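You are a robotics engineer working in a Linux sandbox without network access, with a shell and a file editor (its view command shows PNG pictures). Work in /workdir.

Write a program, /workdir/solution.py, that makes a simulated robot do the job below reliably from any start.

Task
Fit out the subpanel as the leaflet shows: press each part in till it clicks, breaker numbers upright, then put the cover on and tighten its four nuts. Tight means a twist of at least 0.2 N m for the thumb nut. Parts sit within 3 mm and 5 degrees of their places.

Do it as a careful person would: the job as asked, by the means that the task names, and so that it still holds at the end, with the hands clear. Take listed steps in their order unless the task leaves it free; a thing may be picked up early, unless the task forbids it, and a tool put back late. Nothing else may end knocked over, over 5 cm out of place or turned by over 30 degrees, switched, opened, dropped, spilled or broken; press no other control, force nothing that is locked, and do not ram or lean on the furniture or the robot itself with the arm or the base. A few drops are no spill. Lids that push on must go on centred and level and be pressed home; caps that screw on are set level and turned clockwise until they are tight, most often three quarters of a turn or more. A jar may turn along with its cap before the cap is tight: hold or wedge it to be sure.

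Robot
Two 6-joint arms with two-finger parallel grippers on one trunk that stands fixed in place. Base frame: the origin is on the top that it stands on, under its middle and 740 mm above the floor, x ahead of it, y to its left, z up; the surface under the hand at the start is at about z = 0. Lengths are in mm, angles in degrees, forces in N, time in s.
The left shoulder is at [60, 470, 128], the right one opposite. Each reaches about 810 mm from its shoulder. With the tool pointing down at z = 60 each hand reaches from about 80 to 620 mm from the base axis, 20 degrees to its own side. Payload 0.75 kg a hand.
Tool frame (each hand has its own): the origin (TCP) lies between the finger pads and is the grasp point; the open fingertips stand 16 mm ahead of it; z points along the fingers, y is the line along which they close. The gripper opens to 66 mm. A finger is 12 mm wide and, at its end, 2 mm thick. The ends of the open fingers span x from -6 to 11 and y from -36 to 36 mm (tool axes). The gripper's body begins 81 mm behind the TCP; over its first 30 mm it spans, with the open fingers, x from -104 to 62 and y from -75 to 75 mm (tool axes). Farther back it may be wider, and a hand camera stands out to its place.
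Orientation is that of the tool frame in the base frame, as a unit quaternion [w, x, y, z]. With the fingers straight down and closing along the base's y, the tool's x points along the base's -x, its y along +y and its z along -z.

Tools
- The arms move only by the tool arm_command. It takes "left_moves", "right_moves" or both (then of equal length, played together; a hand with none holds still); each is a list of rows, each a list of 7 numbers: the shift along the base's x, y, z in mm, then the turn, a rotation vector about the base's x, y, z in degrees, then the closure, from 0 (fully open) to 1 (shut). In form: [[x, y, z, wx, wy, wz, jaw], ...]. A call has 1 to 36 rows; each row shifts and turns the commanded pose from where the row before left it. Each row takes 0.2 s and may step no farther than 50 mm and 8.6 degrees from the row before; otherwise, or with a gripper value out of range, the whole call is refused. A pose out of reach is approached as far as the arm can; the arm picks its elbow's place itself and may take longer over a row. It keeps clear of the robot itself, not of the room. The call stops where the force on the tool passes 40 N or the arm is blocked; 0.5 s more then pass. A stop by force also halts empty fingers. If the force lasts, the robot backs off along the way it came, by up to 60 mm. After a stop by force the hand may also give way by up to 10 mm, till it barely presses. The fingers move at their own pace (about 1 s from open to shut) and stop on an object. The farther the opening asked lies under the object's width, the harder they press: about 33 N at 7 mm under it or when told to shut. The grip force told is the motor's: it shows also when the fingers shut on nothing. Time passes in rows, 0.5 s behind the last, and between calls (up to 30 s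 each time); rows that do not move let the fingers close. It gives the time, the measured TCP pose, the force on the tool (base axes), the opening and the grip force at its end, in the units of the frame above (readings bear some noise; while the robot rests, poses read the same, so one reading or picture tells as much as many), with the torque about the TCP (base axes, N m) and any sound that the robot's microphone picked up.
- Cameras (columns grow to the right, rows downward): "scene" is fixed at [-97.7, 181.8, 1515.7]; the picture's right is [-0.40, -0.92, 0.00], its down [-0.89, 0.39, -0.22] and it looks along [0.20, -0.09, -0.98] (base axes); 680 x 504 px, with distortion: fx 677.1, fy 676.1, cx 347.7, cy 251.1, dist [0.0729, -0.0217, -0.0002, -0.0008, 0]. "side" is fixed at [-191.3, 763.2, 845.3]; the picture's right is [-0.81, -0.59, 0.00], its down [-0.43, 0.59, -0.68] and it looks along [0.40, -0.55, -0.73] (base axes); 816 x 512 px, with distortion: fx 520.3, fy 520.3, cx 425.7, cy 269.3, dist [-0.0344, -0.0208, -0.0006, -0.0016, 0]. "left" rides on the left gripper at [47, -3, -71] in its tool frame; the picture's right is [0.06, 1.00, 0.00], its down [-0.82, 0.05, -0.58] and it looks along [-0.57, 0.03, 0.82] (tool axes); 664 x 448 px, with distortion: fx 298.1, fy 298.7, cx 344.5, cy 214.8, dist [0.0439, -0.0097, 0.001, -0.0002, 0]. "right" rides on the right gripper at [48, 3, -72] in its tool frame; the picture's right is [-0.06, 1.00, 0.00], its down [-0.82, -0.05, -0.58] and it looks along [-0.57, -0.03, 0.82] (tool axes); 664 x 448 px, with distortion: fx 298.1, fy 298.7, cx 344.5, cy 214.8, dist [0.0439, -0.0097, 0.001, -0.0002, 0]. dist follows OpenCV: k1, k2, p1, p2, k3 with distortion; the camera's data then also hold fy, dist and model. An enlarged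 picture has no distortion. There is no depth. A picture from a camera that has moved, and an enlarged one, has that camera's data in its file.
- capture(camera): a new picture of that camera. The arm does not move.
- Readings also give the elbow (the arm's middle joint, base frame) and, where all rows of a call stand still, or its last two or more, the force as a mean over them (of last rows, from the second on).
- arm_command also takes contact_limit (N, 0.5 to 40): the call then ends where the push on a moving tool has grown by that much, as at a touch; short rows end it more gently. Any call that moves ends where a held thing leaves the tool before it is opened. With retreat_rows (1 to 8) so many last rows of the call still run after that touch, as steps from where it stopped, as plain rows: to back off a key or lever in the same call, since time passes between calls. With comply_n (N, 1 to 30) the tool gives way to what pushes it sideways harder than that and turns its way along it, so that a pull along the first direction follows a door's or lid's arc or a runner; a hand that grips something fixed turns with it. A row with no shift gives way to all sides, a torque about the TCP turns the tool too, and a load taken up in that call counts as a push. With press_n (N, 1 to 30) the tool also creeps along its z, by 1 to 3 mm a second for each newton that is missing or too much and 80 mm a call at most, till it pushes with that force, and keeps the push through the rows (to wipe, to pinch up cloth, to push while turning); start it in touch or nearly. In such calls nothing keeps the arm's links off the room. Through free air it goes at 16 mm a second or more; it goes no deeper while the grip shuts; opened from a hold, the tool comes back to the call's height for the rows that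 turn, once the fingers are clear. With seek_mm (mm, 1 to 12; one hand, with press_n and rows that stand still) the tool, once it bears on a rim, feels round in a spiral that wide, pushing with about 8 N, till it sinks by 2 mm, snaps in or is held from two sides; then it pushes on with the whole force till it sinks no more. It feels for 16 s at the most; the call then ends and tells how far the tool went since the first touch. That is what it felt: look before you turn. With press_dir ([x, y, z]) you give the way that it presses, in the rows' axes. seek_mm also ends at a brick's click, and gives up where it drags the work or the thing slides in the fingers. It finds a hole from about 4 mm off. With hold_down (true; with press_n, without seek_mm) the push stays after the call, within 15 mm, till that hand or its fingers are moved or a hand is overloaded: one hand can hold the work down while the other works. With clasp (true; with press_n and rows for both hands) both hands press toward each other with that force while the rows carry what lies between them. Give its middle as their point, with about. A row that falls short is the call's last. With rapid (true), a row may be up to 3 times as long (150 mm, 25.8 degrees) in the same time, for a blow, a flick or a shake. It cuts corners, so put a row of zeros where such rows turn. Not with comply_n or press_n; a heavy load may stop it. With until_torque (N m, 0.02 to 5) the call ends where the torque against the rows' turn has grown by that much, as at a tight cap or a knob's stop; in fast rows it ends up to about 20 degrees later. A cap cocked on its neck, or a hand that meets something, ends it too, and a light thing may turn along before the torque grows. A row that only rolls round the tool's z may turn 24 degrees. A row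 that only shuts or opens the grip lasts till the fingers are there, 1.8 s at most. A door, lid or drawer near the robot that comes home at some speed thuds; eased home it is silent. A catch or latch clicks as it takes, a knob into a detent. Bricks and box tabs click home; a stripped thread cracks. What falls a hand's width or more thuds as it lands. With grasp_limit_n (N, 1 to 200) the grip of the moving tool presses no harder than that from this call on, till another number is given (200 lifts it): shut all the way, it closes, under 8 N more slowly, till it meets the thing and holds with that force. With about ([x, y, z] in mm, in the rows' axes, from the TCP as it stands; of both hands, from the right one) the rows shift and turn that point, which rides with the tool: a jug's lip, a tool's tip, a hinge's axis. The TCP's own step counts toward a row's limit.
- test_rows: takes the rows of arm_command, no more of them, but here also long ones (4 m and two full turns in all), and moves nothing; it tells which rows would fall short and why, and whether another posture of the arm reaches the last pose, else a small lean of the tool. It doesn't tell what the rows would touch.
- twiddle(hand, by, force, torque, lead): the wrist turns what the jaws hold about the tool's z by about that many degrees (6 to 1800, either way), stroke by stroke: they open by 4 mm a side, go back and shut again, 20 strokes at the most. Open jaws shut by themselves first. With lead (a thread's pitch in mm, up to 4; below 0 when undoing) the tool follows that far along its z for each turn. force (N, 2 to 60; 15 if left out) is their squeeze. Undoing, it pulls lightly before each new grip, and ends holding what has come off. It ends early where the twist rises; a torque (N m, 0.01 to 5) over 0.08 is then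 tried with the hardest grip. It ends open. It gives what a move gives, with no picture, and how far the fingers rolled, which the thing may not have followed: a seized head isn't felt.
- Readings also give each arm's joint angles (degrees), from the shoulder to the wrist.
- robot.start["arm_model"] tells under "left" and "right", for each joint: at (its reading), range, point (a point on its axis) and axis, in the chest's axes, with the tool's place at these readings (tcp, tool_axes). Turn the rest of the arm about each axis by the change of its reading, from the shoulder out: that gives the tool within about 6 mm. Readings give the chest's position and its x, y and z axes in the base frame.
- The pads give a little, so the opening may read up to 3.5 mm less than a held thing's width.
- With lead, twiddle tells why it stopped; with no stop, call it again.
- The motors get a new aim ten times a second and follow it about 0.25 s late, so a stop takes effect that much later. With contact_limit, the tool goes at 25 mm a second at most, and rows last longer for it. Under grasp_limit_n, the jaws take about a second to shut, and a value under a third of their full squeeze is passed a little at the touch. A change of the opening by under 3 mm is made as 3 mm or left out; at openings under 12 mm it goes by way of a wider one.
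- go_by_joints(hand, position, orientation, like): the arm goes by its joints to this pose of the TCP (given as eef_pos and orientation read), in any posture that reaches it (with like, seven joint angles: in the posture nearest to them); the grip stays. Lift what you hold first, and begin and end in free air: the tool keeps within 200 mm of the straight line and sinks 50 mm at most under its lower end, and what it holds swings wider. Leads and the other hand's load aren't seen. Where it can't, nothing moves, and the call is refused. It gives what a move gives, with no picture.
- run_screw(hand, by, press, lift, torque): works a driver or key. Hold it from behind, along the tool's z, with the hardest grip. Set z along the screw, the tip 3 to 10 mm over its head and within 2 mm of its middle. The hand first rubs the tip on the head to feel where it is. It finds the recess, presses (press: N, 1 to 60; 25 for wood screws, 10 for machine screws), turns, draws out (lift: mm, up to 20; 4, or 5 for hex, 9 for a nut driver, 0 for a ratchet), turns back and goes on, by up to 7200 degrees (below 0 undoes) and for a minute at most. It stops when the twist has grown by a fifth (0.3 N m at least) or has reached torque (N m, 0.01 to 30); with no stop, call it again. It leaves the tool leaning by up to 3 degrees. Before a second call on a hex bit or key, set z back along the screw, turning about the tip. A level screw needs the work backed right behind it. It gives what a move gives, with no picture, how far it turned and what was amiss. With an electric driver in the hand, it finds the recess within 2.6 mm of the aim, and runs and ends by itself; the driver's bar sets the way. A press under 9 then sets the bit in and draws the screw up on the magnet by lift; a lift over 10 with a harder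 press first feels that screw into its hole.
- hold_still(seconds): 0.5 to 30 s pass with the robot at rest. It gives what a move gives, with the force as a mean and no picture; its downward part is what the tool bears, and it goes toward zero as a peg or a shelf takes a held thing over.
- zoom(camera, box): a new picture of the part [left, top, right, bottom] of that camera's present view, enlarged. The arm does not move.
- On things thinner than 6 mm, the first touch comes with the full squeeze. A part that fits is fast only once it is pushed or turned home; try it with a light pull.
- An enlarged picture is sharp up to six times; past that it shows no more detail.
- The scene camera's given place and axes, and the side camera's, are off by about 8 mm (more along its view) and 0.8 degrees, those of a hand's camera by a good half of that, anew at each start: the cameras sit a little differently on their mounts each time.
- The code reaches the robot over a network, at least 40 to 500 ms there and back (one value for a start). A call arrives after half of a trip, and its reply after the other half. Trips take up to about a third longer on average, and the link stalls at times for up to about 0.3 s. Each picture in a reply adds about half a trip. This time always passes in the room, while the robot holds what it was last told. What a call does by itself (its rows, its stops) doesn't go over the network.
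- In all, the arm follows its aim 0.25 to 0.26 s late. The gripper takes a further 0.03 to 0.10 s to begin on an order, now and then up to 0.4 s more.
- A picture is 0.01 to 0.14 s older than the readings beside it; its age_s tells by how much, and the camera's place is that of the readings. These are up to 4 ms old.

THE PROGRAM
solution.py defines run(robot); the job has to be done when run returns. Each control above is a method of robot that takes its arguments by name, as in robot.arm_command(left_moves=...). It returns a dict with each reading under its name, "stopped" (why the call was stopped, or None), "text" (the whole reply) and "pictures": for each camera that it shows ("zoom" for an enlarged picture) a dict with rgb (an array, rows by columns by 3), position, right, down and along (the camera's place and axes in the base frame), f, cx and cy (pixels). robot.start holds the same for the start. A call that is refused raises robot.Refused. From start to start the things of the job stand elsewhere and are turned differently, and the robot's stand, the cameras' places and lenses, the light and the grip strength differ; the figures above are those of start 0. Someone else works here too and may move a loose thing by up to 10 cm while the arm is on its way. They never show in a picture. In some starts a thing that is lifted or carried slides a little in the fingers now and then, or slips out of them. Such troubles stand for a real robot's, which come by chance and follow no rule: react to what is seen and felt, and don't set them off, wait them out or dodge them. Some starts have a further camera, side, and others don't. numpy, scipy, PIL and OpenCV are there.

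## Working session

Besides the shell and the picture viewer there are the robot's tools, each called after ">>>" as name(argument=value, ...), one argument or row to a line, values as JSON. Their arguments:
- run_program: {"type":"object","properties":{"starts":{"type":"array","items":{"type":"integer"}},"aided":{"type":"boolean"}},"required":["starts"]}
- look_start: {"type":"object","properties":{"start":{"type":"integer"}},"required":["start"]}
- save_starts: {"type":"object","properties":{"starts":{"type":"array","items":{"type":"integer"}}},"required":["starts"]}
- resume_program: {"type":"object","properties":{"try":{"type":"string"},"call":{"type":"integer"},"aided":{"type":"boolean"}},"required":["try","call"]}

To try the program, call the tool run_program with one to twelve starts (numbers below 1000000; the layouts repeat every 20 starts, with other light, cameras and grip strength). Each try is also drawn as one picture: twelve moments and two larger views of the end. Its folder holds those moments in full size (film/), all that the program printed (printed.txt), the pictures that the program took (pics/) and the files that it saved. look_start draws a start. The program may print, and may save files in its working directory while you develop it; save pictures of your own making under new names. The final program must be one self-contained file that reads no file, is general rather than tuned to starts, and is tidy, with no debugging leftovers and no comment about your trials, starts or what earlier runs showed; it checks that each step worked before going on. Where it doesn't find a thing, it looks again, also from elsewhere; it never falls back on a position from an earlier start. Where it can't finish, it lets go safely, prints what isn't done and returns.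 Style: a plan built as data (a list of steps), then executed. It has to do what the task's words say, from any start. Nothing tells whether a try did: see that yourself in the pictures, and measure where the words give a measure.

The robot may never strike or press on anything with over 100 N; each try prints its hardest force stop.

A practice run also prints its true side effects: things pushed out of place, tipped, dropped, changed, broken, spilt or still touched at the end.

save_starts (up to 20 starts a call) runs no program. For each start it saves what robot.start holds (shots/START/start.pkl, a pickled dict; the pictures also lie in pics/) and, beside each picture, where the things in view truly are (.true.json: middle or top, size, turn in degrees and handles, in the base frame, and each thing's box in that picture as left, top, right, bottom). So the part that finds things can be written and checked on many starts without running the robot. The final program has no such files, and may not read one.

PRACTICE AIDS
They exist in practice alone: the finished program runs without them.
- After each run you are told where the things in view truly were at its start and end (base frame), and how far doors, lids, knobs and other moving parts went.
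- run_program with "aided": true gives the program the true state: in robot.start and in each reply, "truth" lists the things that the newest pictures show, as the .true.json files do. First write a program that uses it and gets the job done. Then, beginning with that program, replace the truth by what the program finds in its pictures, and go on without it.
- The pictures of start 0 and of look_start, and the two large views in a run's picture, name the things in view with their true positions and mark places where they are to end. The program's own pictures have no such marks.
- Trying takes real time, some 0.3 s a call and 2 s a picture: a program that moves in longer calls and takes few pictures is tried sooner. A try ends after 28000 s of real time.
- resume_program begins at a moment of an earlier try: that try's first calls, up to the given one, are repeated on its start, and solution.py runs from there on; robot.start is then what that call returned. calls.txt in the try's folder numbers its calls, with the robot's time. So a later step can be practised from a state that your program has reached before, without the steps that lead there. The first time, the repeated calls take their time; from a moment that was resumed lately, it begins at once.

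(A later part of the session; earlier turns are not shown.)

```bash
cd /workdir && cat src/d_arm.py
```

```text
# ---------------------------------------------------------------- the arms

DOWN = pose(rotation=np.diag([-1.0, 1.0, -1.0]))
OPEN, TIP = 66.0, 16.0
PADS = np.array([2.0, 0, TIP - 4])  # where the fingers hold a thing, in the tool frame
FINGER = (48, 48, 50)
GRAIN = np.repeat([0.1, 0.01], 3)  # of a row's numbers; what rounding drops is carried over to the next row
STIFFNESS = np.array([1.4, 4.7, 4.4, 0.9, 1.3, 0.42])  # N m for a degree by which a joint trails its command


def finger_section(z, opening, side):
    """The four corners of a finger's cross-section at z along the tool."""
    back = TIP - z
    return [(x, side * (opening / 2 + 0.078 * back + y), z)
            for y in (0, min(1.5 + 0.274 * back, 22)) for x in (-1.4 - 0.319 * back, 8.5 + 0.226 * back + 7 * (z < -43))]


@lru_cache(64)
def finger_shape(opening):
    spans = ((TIP, -28, 1), (-28, -40, 0), (-40, -46, 0), (-46, -70, 0))
    return Shape([(np.array(finger_section(a, opening, side) + finger_section(b, opening, side)), FINGER, weight)
                  for side in (1, -1) for a, b, weight in spans], spacing=2.0)


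@lru_cache(64)
def hand_points(opening):
    """Points on the outside of the fingers, the camera and the gripper's body, in the tool frame."""
    sections = np.array([finger_section(z, opening, side) for z in np.r_[TIP:-75:-7] for side in (1, -1)])
    fingers = np.vstack([sections.reshape(-1, 3), (sections[:, 0::2] + sections[:, 1::2]).reshape(-1, 3) / 2])
    body = np.mgrid[-100:58:5j, -71:71:5j, -77:-170:3j].reshape(3, -1).T
    return np.vstack([fingers, body, [(60, y, -62) for y in (-20, 0, 20)]])


class Chain:
    """The kinematics of one arm."""

    STRETCH = 598.0

    def __init__(self, model, chest):
        self.real = [j for j, axis in enumerate(model["axis"]) if np.any(axis)]
        self.axes, self.points = unit(np.array(model["axis"])[self.real]), np.array(model["point"])[self.real]
        self.rest, self.range = np.array(model["at"])[self.real], np.array(model["range"])[self.real]
        self.chest, self.tool = chest, pose(model["tcp"], square(model["tool_axes"]))
        self.shoulder, self.wrist = apply(chest, self.points[1]), apply(inv(self.tool), self.points[4])

    def forward(self, q):
        """The tool's pose, and how it shifts and turns for a degree of each joint."""
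        T, axes, points = self.chest, [], []
        turns = Rotation.from_rotvec(self.axes * (q - self.rest)[:, None], degrees=True).as_matrix()
        for axis, point, R in zip(self.axes, self.points, turns):
            axes.append(T[:3, :3] @ axis)
            points.append(apply(T, point))
            T = T @ pose(point - R @ point, R)
        T = T @ self.tool
        return T, np.c_[np.radians(np.cross(axes, T[:3, 3] - np.array(points))), axes].T

    def solve(self, goal, q):
        for _ in range(20):
            T, J = self.forward(q)
            miss = gap(T, goal)
            if np.abs(miss).max() < 0.005:
                break
            step = np.linalg.solve(J.T @ J + 1e-3 * np.eye(6), J.T @ miss)
            q = q + step * min(1, 25 / np.abs(step).max())
        return q

    def span(self, goal):
        return np.linalg.norm(apply(goal, self.wrist) - self.shoulder)

    def joints(self, goal):
        """Joint angles for a pose with the elbow up and the wrist bent, or None if it is out of reach."""
        if not 170 < self.span(goal) <= self.STRETCH:
            return None
        now, then = self.points[4] - self.points[1], apply(goal, self.wrist) - self.shoulder
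        swing = np.degrees(np.arctan2(then[1], then[0]) - np.arctan2(now[1], now[0])) * self.axes[0, 2]
        q = np.array([self.rest[0] + swing, 20, 80, 0, 80, 0])
        T, J = self.forward(q)
        q[5] = gap(T, goal)[3:] @ J[3:, 5]
        q = (self.solve(goal, q) + 180) % 360 - 180
        inside = np.all(q > self.range[:, 0] + 4) and np.all(q < self.range[:, 1] - 4) and abs(q[3]) < 90 and q[4] > 18
        return q if inside and np.abs(gap(self.forward(q)[0], goal)).max() < 0.1 else None

    def leaned(self, goal, about, least):
        """The pose, leaning back to the shoulder about a point of the tool as far as it has to for the arm to reach."""
        across, pivot = unit(np.cross(goal[:3, 3] - self.shoulder, (0, 0, 1))), apply(goal, about)
        leans = (pose(pivot, turn(across * a)) @ pose(-pivot) @ goal for a in np.arange(least, 55, 0.5))
        return next((T for T in leans if self.span(T) <= self.STRETCH), goal)


class Failed(Exception):
    """A move or a step did not work."""


class Arm:
    """One arm. Its true joint angles are its readings plus offsets. Friction keeps each joint behind its
    command by a lead of sag + drag while it moves up and sag - drag while it moves down; both are learnt."""

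    def __init__(self, robot, side):
        start = robot.start
        self.robot, self.side, self.sign = robot, side, 1 if side == "left" else -1
        self.chain = Chain(start["arm_model"][side], pose(start["chest position"], square(start["chest axes"])))
        self.q, self.opening, self.jaw = self.chain.rest, start[side + "_grip_width"], OPEN
        self.offsets, self.base, self.residue, self.tints = np.zeros(6), np.eye(4), np.zeros(6), []
        self.told_mount = inv(self.chain.forward(self.q)[0]) @ Picture(start["pictures"][side]).place
        self.mount = self.seen_mount = self.told_mount
        self.aim, self.aim_known, self.reply, self.clicks, self.holding = self.q, False, start, 0, 0.0
        self.leads = np.array([[0, 0.25], [-0.95, 0.6], [-0.5, 0.45], [0, 0.1], [0, 0.15], [0, 0.25]], float)
        self.doubt = np.tile(np.diag([0.3, 0.1]) ** 2, (6, 1, 1))

    def placed(self, q):
        """The true pose of the tool at these readings."""
        return self.base @ self.chain.forward(q + self.offsets)[0]

    @property
    def tool(self):
        return self.placed(self.q)

    def joints(self, goal):
        """The readings at which the tool truly has this pose, or None."""
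        q = self.chain.joints(inv(self.base) @ goal)
        return None if q is None else q - self.offsets

    def leaned(self, goal, about=(0, 0, 0), least=0):
        return self.base @ self.chain.leaned(inv(self.base) @ goal, about, least)

    def needed(self, goal):
        """The readings for a pose, which leans and rolls if the arm gets there no other way."""
        for least, roll in product(range(0, 50, 4), (0, 8, -8)):
            if (q := self.joints(self.leaned(goal @ level(0, 0, roll), least=least))) is not None:
                return q
        raise Failed(f"the {self.side} arm can't reach {goal[:3, 3].round()}")

    def near(self, goal, q):
        """The readings for a pose, or a leaning one if that is too far, that lie nearest to q."""
        return self.chain.solve(inv(self.base) @ self.leaned(goal), q + self.offsets) - self.offsets

    def load(self, q):
        """Sag and drag of the shoulder grow with the reach."""
        return np.array([1, abs(self.chain.forward(q)[1][2, 1]) / 7, 1, 1, 1, 1])

    def lead(self, q, direction=0):
        return self.load(q) * (self.leads[:, 0] + self.leads[:, 1] * direction)

    def rates(self, point):
        """How a point that rides with the tool shifts and turns for a degree of each joint."""
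        J = self.chain.forward(self.q + self.offsets)[1]
        J[:3] += np.radians(np.cross(J[3:].T, self.tool[:3, :3] @ point)).T
        return J

    @property
    def force(self):
        return np.array(self.reply.get(self.side + "_mean force", self.reply[self.side + "_force"]))

    def read(self, reply):
        self.reply, self.opening = reply, reply[self.side + "_grip_width"]
        self.clicks += any(line.startswith("heard") and "snap" in line for line in reply["text"].splitlines())
        w, x, y, z = reply[self.side + "_orientation"]
        told = pose(reply[self.side + "_eef_pos"], Rotation.from_quat((x, y, z, w)).as_matrix())
        q = np.array(reply[self.side + "_joint angles"])[self.chain.real]
        T, J = self.chain.forward(q)
        self.q = q + np.linalg.solve(J.T @ J + 2 * np.eye(6), J.T @ gap(T, told))
        return reply

    def look(self):
        picture = Picture(self.robot.capture(camera=self.side)["pictures"][self.side])
        self.q = self.chain.solve(picture.place @ inv(self.told_mount), self.q)
        picture.place, picture.hand = self.tool @ self.mount, [(finger_shape(round(self.opening * 2) / 2), self.tool)]
        self.tints = [*self.tints, picture.tint][:9]
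        picture.tint = np.median(self.tints, axis=0)
        return picture

    def call(self, control, **arguments):
        """Runs a control that moves the arm. Returns why it stopped or fell short, or None."""
        try:
            reply = self.read(control(**arguments))
        except self.robot.Refused as refusal:
            self.aim, self.aim_known = self.q + self.lead(self.q), False
            raise Failed(f"the {self.side} arm refuses: {refusal}") from refusal
        stopped = reply["stopped"] or next((line for line in reply["text"].splitlines() if "out of reach" in line), None)
        if stopped:
            self.aim, self.aim_known = self.q + self.lead(self.q), False
        if self.holding and self.opening < self.holding - 4:
            self.holding = 0.0
            raise Failed(f"the {self.side} hand lost what it held")
        return stopped

    def reset(self, goal):
        """Goes to a pose in free air by a call that also makes the commanded pose known again."""
        q = self.needed(goal)
        T = self.chain.forward(q + self.lead(q))[0]
        x, y, z, w = Rotation.from_matrix(T[:3, :3]).as_quat()
        if not self.call(self.robot.go_by_joints, hand=self.side, position=T[:3, 3].tolist(), orientation=[w, x, y, z],
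                         like=self.reply[self.side + "_joint angles"]):
            self.aim, self.aim_known = q + self.lead(q), True
        LOG("reset", self.aim - self.q, gap(goal, self.tool))  #DBG

    def send(self, aims, **options):
        """Plays joint commands, one to a row. Returns why the arm stopped short, or None."""
        for first in range(0, len(aims), 36):
            poses = [self.chain.forward(q)[0] for q in [self.aim, *aims[first:first + 36]]]
            totals = np.cumsum([self.residue, *(gap(a, b) for a, b in zip(poses, poses[1:]))], axis=0)
            sent = np.round(totals / GRAIN) * GRAIN
            self.residue = totals[-1] - sent[-1]
            rows = [[*map(float, step.round(2)), 1 - self.jaw / OPEN] for step in np.diff([0 * GRAIN, *sent[1:]], axis=0)]
            self.aim = aims[first:first + 36][-1]
            if stopped := self.call(self.robot.arm_command, **{self.side + "_moves": rows}, **options):
                return stopped
        return None

    def learn(self, before, asked):
        """Updates sag and drag from where the joints came to rest after a move."""
        moved, lead, (T, J) = self.q - before, self.aim - self.q, self.chain.forward(self.q)
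        if self.chain.span(T) > 565:  # nearly stretched, the elbow may lag with hardly any effect on the tool
            idle = np.linalg.svd(J * np.array([[1], [1], [1], [5], [5], [5]]))[2][-1]
            lead -= idle / idle[2] * (lead - self.lead(self.q, np.sign(asked)))[2]
        lead /= self.load(self.q)
        wander = 0.04 + np.array([0, 0.012, 0.008, 0, 0.003, 0]) * np.abs(moved[1:3]).sum()
        for j in range(6):
            self.doubt[j] += np.diag([wander[j], 0.4 * wander[j]]) ** 2
            h = np.array([1, np.sign(asked[j])])
            surprise, variance = lead[j] - h @ self.leads[j], h @ self.doubt[j] @ h + 0.13 ** 2
            if h[1] and surprise ** 2 < 2 + 9 * variance and (moved[j] * h[1] > 0.12 or surprise * h[1] > 0):
                gain = self.doubt[j] @ h / variance
                self.leads[j] += gain * surprise
                self.leads[j, 1] = np.clip(self.leads[j, 1], 0.05, 1.5)
                self.doubt[j] -= np.outer(gain, h @ self.doubt[j])

    def follow(self, path, speed=45.0, free=True, spin=7.8, **options):
        """Moves through these readings, at most speed mm and spin degrees a row, and eases into the last.
        free says that nothing should be in the way."""
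        before, aims, points = self.q, [], np.array([self.q, *path])
        asked = np.where(np.abs(np.diff(points, axis=0)) > 0.05, np.diff(points, axis=0), 0)
        idle = ~asked.any(0) & (np.abs(points[-1] - self.q) < 0.05)
        fine = np.array([self.aim, *(q + np.where(idle, self.aim - self.q, self.lead(q, np.sign(move)))
                                     for a, b, move in zip(points, points[1:], asked) for q in np.linspace(a, b, 7)[1:])])
        poses = [self.chain.forward(q)[0] for q in fine]
        gaps = np.array([gap(a, b) for a, b in zip(poses, poses[1:])])
        rows = np.maximum(np.linalg.norm(gaps[:, :3], axis=1) / speed, np.linalg.norm(gaps[:, 3:], axis=1) / spin)
        clock = np.r_[0, np.cumsum(rows + 1e-9)]
        ease = [t for t in clock[-1] - np.array([0.55, 0.15]) if t > 0.1] + [clock[-1]]
        for t in [*np.linspace(0, ease[0], int(np.ceil(ease[0])) + 1)[1:], *ease[1:]]:
            aims.append(np.array([np.interp(t, clock, column) for column in fine.T]))
        stopped = self.send(aims, **options, **({"rapid": True} if spin > 8 else {}))
        if free and stopped:
            raise Failed(stopped)
        if free and self.aim_known:
            self.learn(before, asked[-1])
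        return stopped

    def line(self, start, goal):
        """Readings along a straight line between two poses of about the same turn."""
        way = gap(start, goal)
        shares = np.linspace(0, 1, int(np.linalg.norm(way[:3]) / 30) + 2)[1:]
        poses = [pose(start[:3, 3] + s * way[:3], turn(s * way[3:]) @ start[:3, :3]) for s in shares]
        return [self.needed(T) for T in poses]

    def slide(self, goal, **options):
        return self.follow(self.line(self.tool, goal), **options)

    def rise(self, by, **options):
        """Goes straight up into free air."""
        goal = shifted(self.tool, 0, 0, by)
        self.slide(goal, **options)
        if not self.aim_known:
            self.reset(goal)

    def travel(self, goal, height):
        """Goes up to the height, across and down to the goal. In a wide swing it draws the hand in."""
        here = self.tool
        above = shifted(goal, 0, 0, max(height - goal[2, 3], 0))
        path = self.line(here, shifted(here, 0, 0, height - here[2, 3])) if here[2, 3] < height - 3 else []
        first, last = path[-1] if path else self.q, self.needed(above)
        ends = np.array([self.placed(first)[:3, 3], self.placed(last)[:3, 3]])
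        for share in np.linspace(0, 1, int(np.linalg.norm(ends[1] - ends[0]) / 50) + 2)[1:-1]:
            q = first + share * (last - first)
            T = self.placed(q)
            out = (ends[0] + share * (ends[1] - ends[0]) - self.chain.shoulder) * (1, 1, 0)
            drawn = np.clip(np.linalg.norm(out) - 400, 0, 2 * abs(last[0] - first[0])) * np.sin(np.pi * share)
            path.append(self.near(shifted(T, *(-drawn * unit(out))), q))
        self.follow(path + [last] + (self.line(above, goal) if goal[2, 3] < height else []))

    def glide(self, goal, scene, cargo=()):
        """Goes to the goal on a straight course, unhurried, and keeps the hand and these points of the tool's
        frame just clear of the scene on the way."""
        here, last = self.tool, self.needed(goal)
        way = goal[:3, 3] - here[:3, 3]
        shares = np.linspace(0, 1, int(max(np.linalg.norm(way[:2]) / 20, np.abs(last - self.q).max() / 12)) + 2)
        guesses = self.q + shares[:, None] * (last - self.q)
        stations = [pose(here[:3, 3] + share * way, self.placed(q)[:3, :3]) for share, q in zip(shares, guesses)]
        body = np.vstack([hand_points(round(max(self.opening, self.jaw))), *cargo])
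        points = np.array([apply(T, body) for T in stations])
        lifts = np.maximum(Relief(scene, points.reshape(-1, 3), 24).lift(points) + 22, 0)
        lifts = (lifts - 0.8 * np.linalg.norm(way[:2]) * np.abs(shares - shares[:, None])).max(1)
        stations = [shifted(T, 0, 0, lift) for T, lift in zip(stations, lifts)]
        path = self.line(here, stations[0]) if lifts[0] > 1 else []
        path += [self.near(T, q) for T, q in zip(stations[1:], guesses[1:])]
        self.follow(path + (self.line(stations[-1], goal) if lifts[-1] > 1 else []), 22)

    def settle(self, goal, within, point=(0, 0, 0), tries=6):
        """Nudges the joints till a point that rides with the tool is within (shifts and turns) of where the goal
        has it. Joints stick and slip, so each nudge moves only those that are worth the scatter."""
        for attempt in range(tries + 1):
            miss = gap(self.tool @ pose(point), goal @ pose(point)) / within
            LOG("settle", self.side, miss * within)  #DBG
            if np.abs(miss).max() < 1 or attempt == tries:
                return miss * within
            J, choices = self.rates(point) / np.array(within)[:, None], []
            for chosen in np.array(list(np.ndindex((2,) * 6)), bool)[1:]:
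                step = np.zeros(6)
                step[chosen] = np.linalg.lstsq(J[:, chosen], miss, rcond=None)[0]
                scatter = 0.1 + np.maximum(0.2 - np.abs(step), 0) + (0, 0.15 * (step[1] < 0), 0, 0, 0, 0)
                cost = ((miss - J @ step) ** 2).sum() + ((J * scatter)[:, chosen] ** 2).sum() + 0.02 * step @ step
                choices.append((cost, step))
            self.follow([self.q + min(choices, key=lambda choice: choice[0])[1]])

    def push(self, newtons, point, direction=(0, 0, -1)):
        """Presses at a point that rides with the tool, by commanding each joint ahead as far as its share of the
        force bends it. With no force the arm only takes its load off."""
        bend = np.degrees(self.rates(point)[:3].T @ direction) * newtons / 1000 / STIFFNESS
        aim = self.q + self.lead(self.q, np.clip(bend / 0.2, -1, 1)) + bend
        way = gap(self.chain.forward(self.aim)[0], self.chain.forward(aim)[0])
        return self.send([*np.linspace(self.aim, aim, int(np.linalg.norm(way[:3]) / 8) + 3)[1:], aim, aim, aim])

    def grip(self, opening):
        self.jaw, self.holding = float(np.clip(opening, 0, OPEN)), 0.0
        self.send([self.aim])

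    def find_mount(self, backdrops):
        """Finds the camera's true place on the gripper from the open fingers in its picture. The brightest of
        several pictures of them shows them best."""
        picture, tool, shape, trials = copy(self.look()), self.tool, finger_shape(OPEN), []
        picture.rgb, picture.hand = np.max([picture.rgb, *backdrops], 0), []
        for depth in (-12, -6, 0, 6, 12):
            T = sweep(picture, shape, tool @ pose((0, 0, depth)), 45)
            trials.append(fit([picture], shape, pose(T[:3, 3], tool[:3, :3]), (5, 5, 5, 0.5, 0.5, 0.5), (),
                              (20, 14, 8, 5, 3, 3), pose(self.mount[:3, 3]), tool))
        T, score, _ = max(trials, key=lambda trial: trial[1])
        LOG("fingers", self.side, score, six(inv(self.mount) @ inv(T) @ picture.place))  #DBG
        if score < 0.5:
            raise Failed(f"the {self.side} camera does not show the fingers")
        self.mount = self.seen_mount = inv(T) @ picture.place


def calibrate(arms, views, panel):
    """Sets the arms' joint offsets and camera mounts so that all views of the panel agree; returns its pose.
    A view is (arm, readings, the panel's pose in the camera's frame, the covariance of that pose)."""
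    spread = np.tile([1, 1, 1, 2.5, 1.5, 3, 0.6, 0.6, 0.8, 0.4, 0.4, 0.4, 0.7, 0.7, 1, 0.2, 0.2, 0.01], len(arms))
    floor = np.diag([0.15, 0.15, 0.15, 0.05, 0.05, 0.04]) ** 2
    weights = [np.linalg.cholesky(np.linalg.inv(0.25 * covariance + floor)).T for *_, covariance in views]

    def misses(x):
        for arm, values in zip(arms, (x[3:] * spread).reshape(len(arms), -1)):
            arm.offsets, arm.mount = values[:6], arm.seen_mount @ nudge(values[6:12])
            arm.base = pose(arm.chain.shoulder) @ nudge(values[12:]) @ pose(-arm.chain.shoulder)
        back = inv(level(*x[:3]))
        return np.concatenate([x[3:], *(weight @ six(back @ arm.placed(q) @ arm.mount @ T)
                                        for (arm, q, T, _), weight in zip(views, weights))])

    x = np.r_[panel[:2, 3], yaw_of(panel), np.zeros(len(spread))]
    x = least_squares(misses, x, loss="soft_l1", f_scale=2, ftol=1e-4).x
    LOG("calib", x[:3], (x[3:] * spread).reshape(len(arms), -1), np.abs(misses(x)[len(spread):]).reshape(-1, 6).max(1))  #DBG
    misses(x)
    return level(*x[:3])
```

```bash
cd /workdir && cat src/e_ways.py src/z_plan.py src/b_models.py
```

```text
# ---------------------------------------------------------------- ways to hold and carry

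TILTS = (0, 8, 16, 24, 34, 45)
WAYS = [(False, 0), (False, 8), (False, 16), (True, 0), (True, 8), (False, 24), (True, 16), (True, 24),
        (False, 34), (True, 34), (False, 45), (True, 45)]  # by way of the table or not, and the last tilt; best first


def fallen(T):
    """0 for a thing that is upright, 1 for one on its side, 2 for one upside down."""
    return int(T[2, 2] < 0.7) + int(T[2, 2] < -0.7)


@dataclass(eq=False)
class Thing:
    kind: Kind
    pose: np.ndarray
    fitted: bool = False
    lost: bool = False
    sought: bool = False  # in vain
    doubts: list = field(default_factory=list)  # poses that it was taken to have when something did not work

    def doubt(self):
        self.lost, self.doubts = True, [*self.doubts, self.pose]

    @property
    def stands(self):
        return self.pose[2, 2] > 0.988 and self.pose[2, 3] < 3


@dataclass
class Hold:
    """A way in which an arm holds a thing that has the given pose: grasp is the tool's pose in the thing's frame."""
    arm: Arm
    pose: np.ndarray
    grasp: np.ndarray
    width: float
    slack: float  # how much wider than that the fingers open
    cost: float = 0.0

    @property
    def tool(self):
        return self.pose @ self.grasp

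    @property
    def opening(self):
        return min(self.width + self.slack, OPEN)


def fitting_grasp(kind, spin, tilt):
    """The grasp with which a thing is fitted, turned by spin and tilted about the closing line."""
    height = kind.grip + 4 * np.cos(np.radians(tilt)) + 6 * abs(np.sin(np.radians(tilt)))
    return level(kind.handle, 0, 90 + spin, height) @ DOWN @ pose(rotation=turn(0, tilt, 0)) @ pose(-PADS)


@lru_cache(None)
def all_grasps(kind):
    """Every grasp at the kind's pinches in which the fingers touch it nowhere else: (grasp, width)."""
    grasps = []
    for (axis, width, middle), angle, flip in product(kind.pinches, range(0, 360, 10), (0, 180)):
        R = np.roll(np.eye(3), axis - 1, 0) @ turn(0, angle, 0) @ turn(0, 0, flip)
        depth = 5 if kind.period or axis < 2 else kind.shape.size[0] / 2 - 3.5  # the tips reach past a bore
        grasp = pose(middle, R) @ pose((-3.5, 0, depth - TIP))
        if kind.shape.distance(apply(grasp, finger_shape(round(width + 2)).points)) > 0:
            spins = range(0, 180, 15) if axis < 2 and not kind.period else (0,)
            grasps += [(level(0, 0, spin) @ grasp, width) for spin in spins]
    return grasps


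def stances(grasp):
    """The tilts of the tool at which a thing in this grasp can be set down, and how far it then has to settle."""
    axis = grasp[2] if abs(grasp[2, 1]) < 0.7 else grasp[0]
    tilts = [(90 * k - np.degrees(np.arctan2(axis[0], axis[2])) + 180) % 360 - 180 for k in range(4)]
    return [(tilt - settle * np.sign(tilt), settle) for tilt in tilts for settle in (0, 6, 12) if 0 <= abs(tilt) - settle < 53]


def room(tool, opening, others, tips=True):
    """How far the hand, with or without its fingertips, stays from the table and the other things."""
    points = hand_points(round(opening))
    points = apply(tool, points if tips else points[points[:, 2] < 5])
    near = [(shape, T) for shape, T in others if np.linalg.norm(points - apply(T, shape.centre), axis=1).min() < shape.radius + 15]
    return min([points[:, 2].min() + 6, *(shape.distance(apply(inv(T), points)) for shape, T in near)])


class Ways:
    """The ways in which the arms can hold and carry one thing among the others."""

    def __init__(self, thing, arms, others, misses):
        self.thing, self.kind, self.arms, self.others, self.misses = thing, thing.kind, arms, others, misses

    def rated(self, hold):
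        """Whether the hold is in reach and has room; sets its cost."""
        arm, tool = hold.arm, hold.tool
        swings = (-35, 35) if self.kind is NUT and hold.pose[2, 3] > RIM + 3 else (0,)
        span = max(arm.chain.span(hold.pose @ level(0, 0, swing) @ hold.grasp) for swing in swings)
        if span > Chain.STRETCH or (spare := room(tool, hold.opening, self.others)) < 1.5 or (q := arm.joints(tool)) is None:
            return False
        if tool[2, 2] > -0.9 and arm.joints(arm.leaned(shifted(tool, 0, 0, 140))) is None:
            return False
        above = room(shifted(tool, 0, 0, 9), hold.opening, self.others)
        missed = sum(np.abs(gap(tool, other)).max() < 12 for other in self.misses)
        hold.cost += 0.3 * max(12 - spare, 0) + max(12 - above, 0) + 0.1 * max(span - 570, 0) + (q[5] / 120) ** 2 + 3 * missed
        return True

    def holds(self, arm, place, tilt, slack):
        """The best hold with this tilt on the upright thing at that place, for each grasp that symmetry keeps apart."""
        kind, best = self.kind, {}
        for spin in np.arange(0, 360, 180 if kind.period else 15):
            key = spin if kind.period == 360 else 0
            hold = Hold(arm, place @ level(0, 0, spin - key), fitting_grasp(kind, key, tilt), kind.width, slack)
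            if self.rated(hold):
                best[key] = min(hold, best.get(key, hold), key=lambda choice: choice.cost)
        return best

    def carry(self, arm, start, end, tilt):
        """The best pair of holds, at the start and at the end, with which this arm can carry the thing, or None."""
        ends = self.holds(arm, end, tilt, 8)
        starts = self.holds(arm, start, tilt, 16) if ends else {}
        return min(((starts[key], ends[key]) for key in starts if key in ends), key=cost_of, default=None)

    @cached_property
    def clearance(self):
        """A map of how far each place of the worktop is from its border and the other things."""
        relief = Relief(self.others, WORKTOP)
        free = np.pad(relief.heights[1:-1, 1:-1] == 0, 1).astype(np.uint8)
        relief.heights = -relief.CELL * cv2.distanceTransform(free, cv2.DIST_L2, 5)
        return relief

    def free_places(self, arms, rest, yaws, roomy, apart):
        """Poses of the thing on the table, turned from the pose rest, that are clear of the rest; the best first."""
        spots = np.mgrid[80:520:12, -500:580:12, 0:1].reshape(3, -1).T
        spans = np.max([np.linalg.norm((spots - arm.chain.shoulder)[:, :2], axis=1) for arm in arms], 0)
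        spots, spans, places = spots[spans < 640], spans[spans < 640], []
        for yaw in yaws:
            spare = -self.clearance.lift(spots[:, None] + apply(level(0, 0, yaw) @ rest, self.kind.shape.skin[0][::4]) * (1, 1, 0))
            costs = np.abs(spans - 400).clip(50) + 0.15 * np.linalg.norm(spots - self.thing.pose[:3, 3], axis=1)
            costs = np.where(spare > 16, costs + 2 * np.maximum(roomy - spare, 0), np.inf)
            for _ in range(max(24 // len(yaws), 5)):
                best = costs.argmin()
                places += [(costs[best], *spots[best, :2], yaw)] if np.isfinite(costs[best]) else []
                costs[np.linalg.norm(spots - spots[best], axis=1) < apart] = np.inf
        return [level(*place) @ rest for _, *place in sorted(places)]

    def relay(self, tilt, finishers, goal):
        """A carry to a place on the table from which one of the finishers (arm, tilt) takes the thing to the goal."""
        starts = [(min(hold.cost for hold in holds.values()), arm, signed) for arm in self.arms for signed in {tilt, -tilt}
                  if (holds := self.holds(arm, self.thing.pose, signed, 16))]
        for (_, arm, signed), (last, last_tilt) in product(sorted(starts, key=lambda start: start[0]), finishers):
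            places = self.free_places((arm, last), np.eye(4), range(0, 360, 45) if self.kind.period else (0,), 50, 20)
            pairs = ((cost_of(pair) + cost_of(rest), pair) for place in places
                     if (pair := self.carry(arm, self.thing.pose, place, signed)) and (rest := self.carry(last, place, goal, last_tilt)))
            if pairs := list(islice(pairs, 4)):
                return min(pairs, key=lambda choice: choice[0])[1]
        return None

    def landings(self, hold, tilt):
        """The holds in which the arm, with the tool at this tilt, sets the thing down on a free place; the best first."""
        shape, held = self.kind.shape, DOWN @ pose(rotation=turn(0, tilt, 0)) @ inv(hold.grasp)
        rest = shifted(held, *-apply(held, shape.centre)[:2], -apply(held, shape.points)[:, 2].min())
        if apply(rest @ hold.grasp, hand_points(round(hold.opening)))[:, 2].min() < 2:
            return []
        places = self.free_places([hold.arm], rest, range(0, 360, 30), 50 if self.kind is COVER else 110, 70)
        ends = [Hold(hold.arm, place, hold.grasp, hold.width, hold.slack, 0.04 * rank) for rank, place in enumerate(places)]
        return sorted(filter(self.rated, ends), key=lambda end: end.cost + abs(end.arm.joints(end.tool)[3]) / 20)

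    def righting(self, start, must_turn=False):
        """The first of the carries that get the thing from the pose start to stand upright on a free place, or None."""
        plans = []
        for (grasp, width), arm in product(all_grasps(self.kind), self.arms):
            hold, tool = Hold(arm, start, grasp, width, 12), start @ grasp
            lean = np.degrees(np.arccos(np.clip(-tool[2, 2], -1, 1)))
            if lean < 53 and abs(tool[2, 1]) < 0.72:
                lever = np.linalg.norm(apply(grasp, PADS) - self.kind.shape.centre)
                hold.cost = (lean / 40) ** 2 + 8 * tool[2, 1] ** 2 + lever / 40 + max(width - 52, 0) / 4
                turns = [((tilt / 40) ** 2 + settle / 8 + 6 * left, tilt, left) for tilt, settle in stances(grasp)
                         if (left := fallen(DOWN @ pose(rotation=turn(0, tilt, 0)) @ inv(grasp))) <= fallen(start) - must_turn]
                if turns and self.rated(hold):
                    fingers = apply(tool, finger_shape(round(hold.opening)).points[::2])
                    spare = min(self.kind.shape.distance(apply(inv(start), fingers + (0, 0, up))) for up in (0, 8, 16))
                    hold.cost += 0.8 * max(4 - spare, 0)
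                    plans += [(hold.cost + cost, hold, tilt, left) for cost, tilt, left in turns]
        pairs = ((hold, end, left) for _, hold, tilt, left in sorted(plans, key=lambda plan: plan[0])[:60]
                 for end in self.landings(hold, tilt)[:3 if must_turn else 14])
        return next(((hold, end) for hold, end, left in islice(pairs, 4 if must_turn else 40)
                     if not left or self.righting(end.pose, True)), None)


def cost_of(holds):
    return sum(hold.cost for hold in holds)


def route(candidates, goal):
    """The next carry that brings one of several like things toward the goal: the thing, the holds at the start
    and at the end, and whether that end is the goal. What no arm can carry all the way goes by way of the table."""
    first = candidates[0]
    finishers = lru_cache(None)(lambda size: [(arm, tilt) for arm in first.arms for tilt in {size, -size}
                                              if first.holds(arm, goal, tilt, 8)])
    for by_table, size in WAYS:
        if by_table:
            hops = (([(ways.thing, pair) for ways in candidates if (pair := ways.relay(tilt, finishers(size), goal))]
                     for tilt in TILTS) if finishers(size) and first.kind is not COVER else ())
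            hops = next(filter(None, hops), [])
        else:
            hops = [(ways.thing, pair) for ways in candidates for arm, tilt in finishers(size)
                    if (pair := ways.carry(arm, ways.thing.pose, goal, tilt))]
        if hops:
            thing, pair = min(hops, key=lambda hop: cost_of(hop[1]))
            return thing, *pair, not by_table
    return None


# ---------------------------------------------------------------- the plan

@dataclass(eq=False)
class Step:
    name: str
    action: object
    kind: Kind
    seat: np.ndarray  # in the panel's frame
    beside: tuple = (0, 0)  # it comes down at this offset, clear of its neighbour


SINGLES = [RED_BREAKER, BLUE_BREAKER, YELLOW_BREAKER, RED_BREAKER, RED_BREAKER, BLUE_BREAKER]
PLAN = [
    *(Step(f"bushing {i + 1}", Job.press_in, BUSHING, level(*hole, z=5)) for i, hole in enumerate(HOLES)),
    Step("neutral bar", Job.press_in, NEUTRAL_BAR, level(76.2, 86.1, z=FLOOR)),
    Step("ground bar", Job.press_in, GROUND_BAR, level(76.2, -86.1, z=FLOOR)),
    *(Step(f"lug cover {i + 1}", Job.press_in, LUG_COVER, level(*lug, z=FLOOR)) for i, lug in enumerate(LUGS)),
    Step("main breaker in slots 1 and 2", Job.press_in, DOUBLE_BREAKER, level(-5, 3 * SLOT, z=19.5)),
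    *(Step(f"{kind.name} in slot {i + 3}", Job.press_in, kind, level(-5, (1.5 - i) * SLOT, z=19.5), (0, -7))
      for i, kind in enumerate(SINGLES)),
    Step("cover", Job.lay_on, COVER, level(0, 0, z=RIM)),
    *(Step(f"thumb nut {i + 1}", Job.screw_on, NUT, level(*stud, z=71.7)) for i, stud in enumerate(STUDS)),
]


def attempt(job, name, action, tries):
    """Runs an action till it works, letting go after each setback; returns whether it worked."""
    for _ in range(tries):
        try:
            action()
            return True
        except Failed as reason:
            print(f"{name}: {reason}")
            LOG("FAILED", name, reason)  #DBG
            job.let_go()
            CHECKPOINT(job, "failed", step=name)  #DBG
    return False


def carry_out(job, step):
    job.tidy_up(step.kind)
    step.action(job, step)


def run(robot):
    job, undone = Job(robot), list(PLAN)
    if attempt(job, "getting ready", job.get_ready, 3):
        while undone and attempt(job, undone[0].name, lambda: carry_out(job, undone[0]), 7):
            undone.pop(0)
    for arm in job.arms:
        attempt(job, "taking the hands clear", lambda: job.park(arm), 2)
    print("Not done: " + ", ".join(step.name for step in undone) if undone else "The subpanel is fitted out and closed.")


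# ---------------------------------------------------------------- the things of the job

FLOOR, RIM, SLOT, PITCH = 14.0, 67.5, 26.5, 1.25
HOLES = [(-82, 75), (-82, 0), (-82, -75)]
LUGS = [(76.1, 21), (76.1, -21)]
STUDS = [(-104, 134), (104, -134), (104, 134), (-104, -134)]


def both(span):
    return span, (-span[1], -span[0])


def disc(x, y, radius, z, colour):
    return x, y, radius, z - 0.3, z + 0.02, colour, 1.0


def panel_shape():
    blocks = [box((-118, 118), (-166, 166), (0, 10), WOOD, 0), box((-117, 117), (-147, 147), (0, FLOOR), GREY, 0),
              box((-48.3, 38.5), (-108, 108), (FLOOR, 19.5), DARK),
              box((8.9, 29.7), (-104.4, 104.4), (19.5, 19.7), COPPER)]
    blocks += [box(x, (-148, 148), (0, RIM), GREY, 0.5) for x in both((115, 118))]
    blocks += [box((-118, 118), y, (0, RIM), GREY, 0.5) for y in both((145, 148))]
    blocks += [box(x, y, (64, RIM), GREY, 0.5) for x in both((92.8, 115)) for y in both((122.8, 145))]
    blocks += [box(x, (-108, 108), (19.5, 26), DARK) for x in ((-48.3, -43.2), (33.4, 38.5))]
    blocks += [box((11.5, 27.3), (y - 0.8, y + 0.8), (19.7, 27.4), (150, 75, 40), 0.5)
               for y in SLOT * (np.arange(8) - 3.5)]
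    blocks += [box((38.5, x), (y - 5, y + 5), (FLOOR, 14.5), COPPER) for x, y in LUGS]
    for y, colour in ((86.1, WHITE), (-86.1, GREEN)):
        blocks += [box((62.8, 89.6), (y - 34.5, y + 34.5), (FLOOR, 14.3), colour, 0)]
        blocks += [box(x, (y - 34.5, y + 34.5), (FLOOR, 18), colour) for x in ((62.8, 66.6), (85.8, 89.6))]
        blocks += [box((62.8, 89.6), (y + a, y + b), (FLOOR, 18), colour) for a, b in both((30.7, 34.5))]
    drums = [(x, y, 3.8, RIM, 81.4, STEEL, 0.5) for x, y in STUDS]
    drums += [(x, y, 7.9, FLOOR, 30, STEEL, 1.0) for x, y in LUGS]
    drums += [disc(x, y, 11, FLOOR, (85, 70, 48)) for x, y in HOLES]
    return Shape(blocks, drums, 4.0)


def leaflet_shape():
    front = [(x + 148 * up, y, 257 * up) for up in (0, 1) for y in (-210, 210) for x in (0, 2)]
    return Shape([(np.array(front, float), (225, 222, 210), 1.0)], spacing=10.0)


def cover_shape():
    blocks = [box(x, (-148, 148), (0, 2), SHEET) for x in ((-118, -28.4), (18.3, 118))]
    blocks += [box((-28.4, 18.3), y, (0, 2), SHEET) for y in both((106.8, 148))]
    blocks += [box((36.3, 47.7), (-34.5, 34.5), (2, 24.5), BLACK, 0.5), box((-70.8, -34.4), (-106.2, 106.2), (2, 2.1), WHITE)]
    return Shape(blocks, [disc(x, y, 4.4, 2, WOOD) for x, y in STUDS], 4.0)


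def breaker_shape(colour, poles=1):
    more = SLOT / 2 * (poles - 1)
    blocks = [box((-38, 38), (-12.6 - more, 12.6 + more), (0, 46), BLACK),
              box((-22, 22), (-12.6 - more, 12.6 + more), (46, 60), colour),
              box((-2, 6.4), (-5.5 - more, 5.5 + more), (60, 69), BLACK, 0.5)]
    return Shape(blocks, [(-30.5, y, 3.9, 46, 47, STEEL, 1.0) for y in {-more, more}], 2.5)


def bar_shape(colour):
    return Shape([box((-9.1, 9.1), (-30, 30), (0, 15), colour),
                  box((-5.1, 5.1), (-28, 28), (15, 25.1), TIN)], spacing=2.0)


def round_shape(neck, shoulder, radius, top, colour, bore, mouth, shade):
    return Shape([], [(0, 0, radius, shoulder, top, colour, 1.0), (0, 0, neck, 0, shoulder, colour, 0.5),
                      disc(0, 0, bore, top, shade), disc(0, 0, mouth, 0.28, shade)], 2.0)


def cap_shape():
    return Shape([], [(0, 0, 12.5, 0, 22, YELLOW, 1), (0, 0, 11.5, 22, 23, YELLOW, 0), disc(0, 0, 8.1, 0.28, (80, 62, 15))], 2)


@dataclass(eq=False)
class Kind:
    """A kind of thing, with its origin in the middle of its underside."""
    name: str
    shape: Shape
    period: float = 360  # the turn after which it looks the same; 0 if it is round
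    width: float = 0  # to fit it, the fingers close on this width, along its x,
    grip: float = 0  # with their tips at this height,
    handle: float = 0  # this far along its x
    entry: float = 0  # how far over its seat it first meets the panel
    sunk: float = 3.5  # and under which height it is in
    top: float = 0  # the height at which fingertips press it home,
    straddle: float = 0  # with this opening
    pinches: tuple = ()  # where it can be held if it has fallen: the axis to close along, the width, the middle
    faces_robot: bool = False


def breaker(name, colour, poles=1):
    more = SLOT * (poles - 1)
    pinches = [(0, 44, (0, y, 56)) for y in {0, -more / 2, more / 2}] + [(2, 46, (x, 0, 23)) for x in (-34, 34)]
    pinches += [(1, 25.2 + more, (x, 0, z)) for x, z in ((0, 46), (0, 28), (0, 12), (-24, 26), (24, 26))]
    return Kind(name, breaker_shape(colour, poles), 360, 44, 48.5, entry=6.5, top=60, straddle=30, pinches=pinches)


def bar(name, colour):
    pinches = [(axis, width, (0, y, z)) for axis, width, z in ((0, 10.2, 21), (0, 18.2, 8), (2, 25.1, 12.5)) for y in (0, -20, 20)]
    return Kind(name, bar_shape(colour), 180, 10.2, 18, entry=4, sunk=2.6, top=25.1, pinches=pinches + [(1, 56, (0, 0, 21)), (1, 60, (0, 0, 9))])


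PANEL = Kind("panel", panel_shape(), faces_robot=True)
LEAFLET = Kind("leaflet", leaflet_shape(), faces_robot=True)
COVER = Kind("cover", cover_shape(), 360, 12, 5, handle=42, entry=14.5, pinches=[(0, 12, (42, 0, 13))])
BUSHING = Kind("bushing", round_shape(10.7, 9, 16, 22, WHITE, 7.3, 7.3, (85, 85, 85)), 0, 32, 13.5, entry=9,
               top=22, straddle=22, pinches=[(0, 32, (0, 0, 15.5)), (2, 22, (0, 0, 11))])
LUG_COVER = Kind("lug cover", cap_shape(), 0, 25, 11, entry=18, sunk=7, top=23, pinches=[(0, 25, (0, 0, 12)), (2, 23, (0, 0, 11.5))])
NUT = Kind("thumb nut", round_shape(8.3, 5.3, 12.8, 14.6, BRASS, 4.05, 4.7, (70, 45, 15)), 0, 25.6, 3.5, entry=11.8, sunk=10.1,
           pinches=[(0, 25.6, (0, 0, 10)), (0, 25.6, (0, 0, 7)), (2, 14.6, (0, 0, 7.3))])
NEUTRAL_BAR, GROUND_BAR = bar("neutral bar", (178, 174, 168)), bar("ground bar", GREEN)
DOUBLE_BREAKER, RED_BREAKER = breaker("double breaker", BLACK, 2), breaker("red breaker", RED)
BLUE_BREAKER, YELLOW_BREAKER = breaker("blue breaker", BLUE), breaker("yellow breaker", YELLOW)
```

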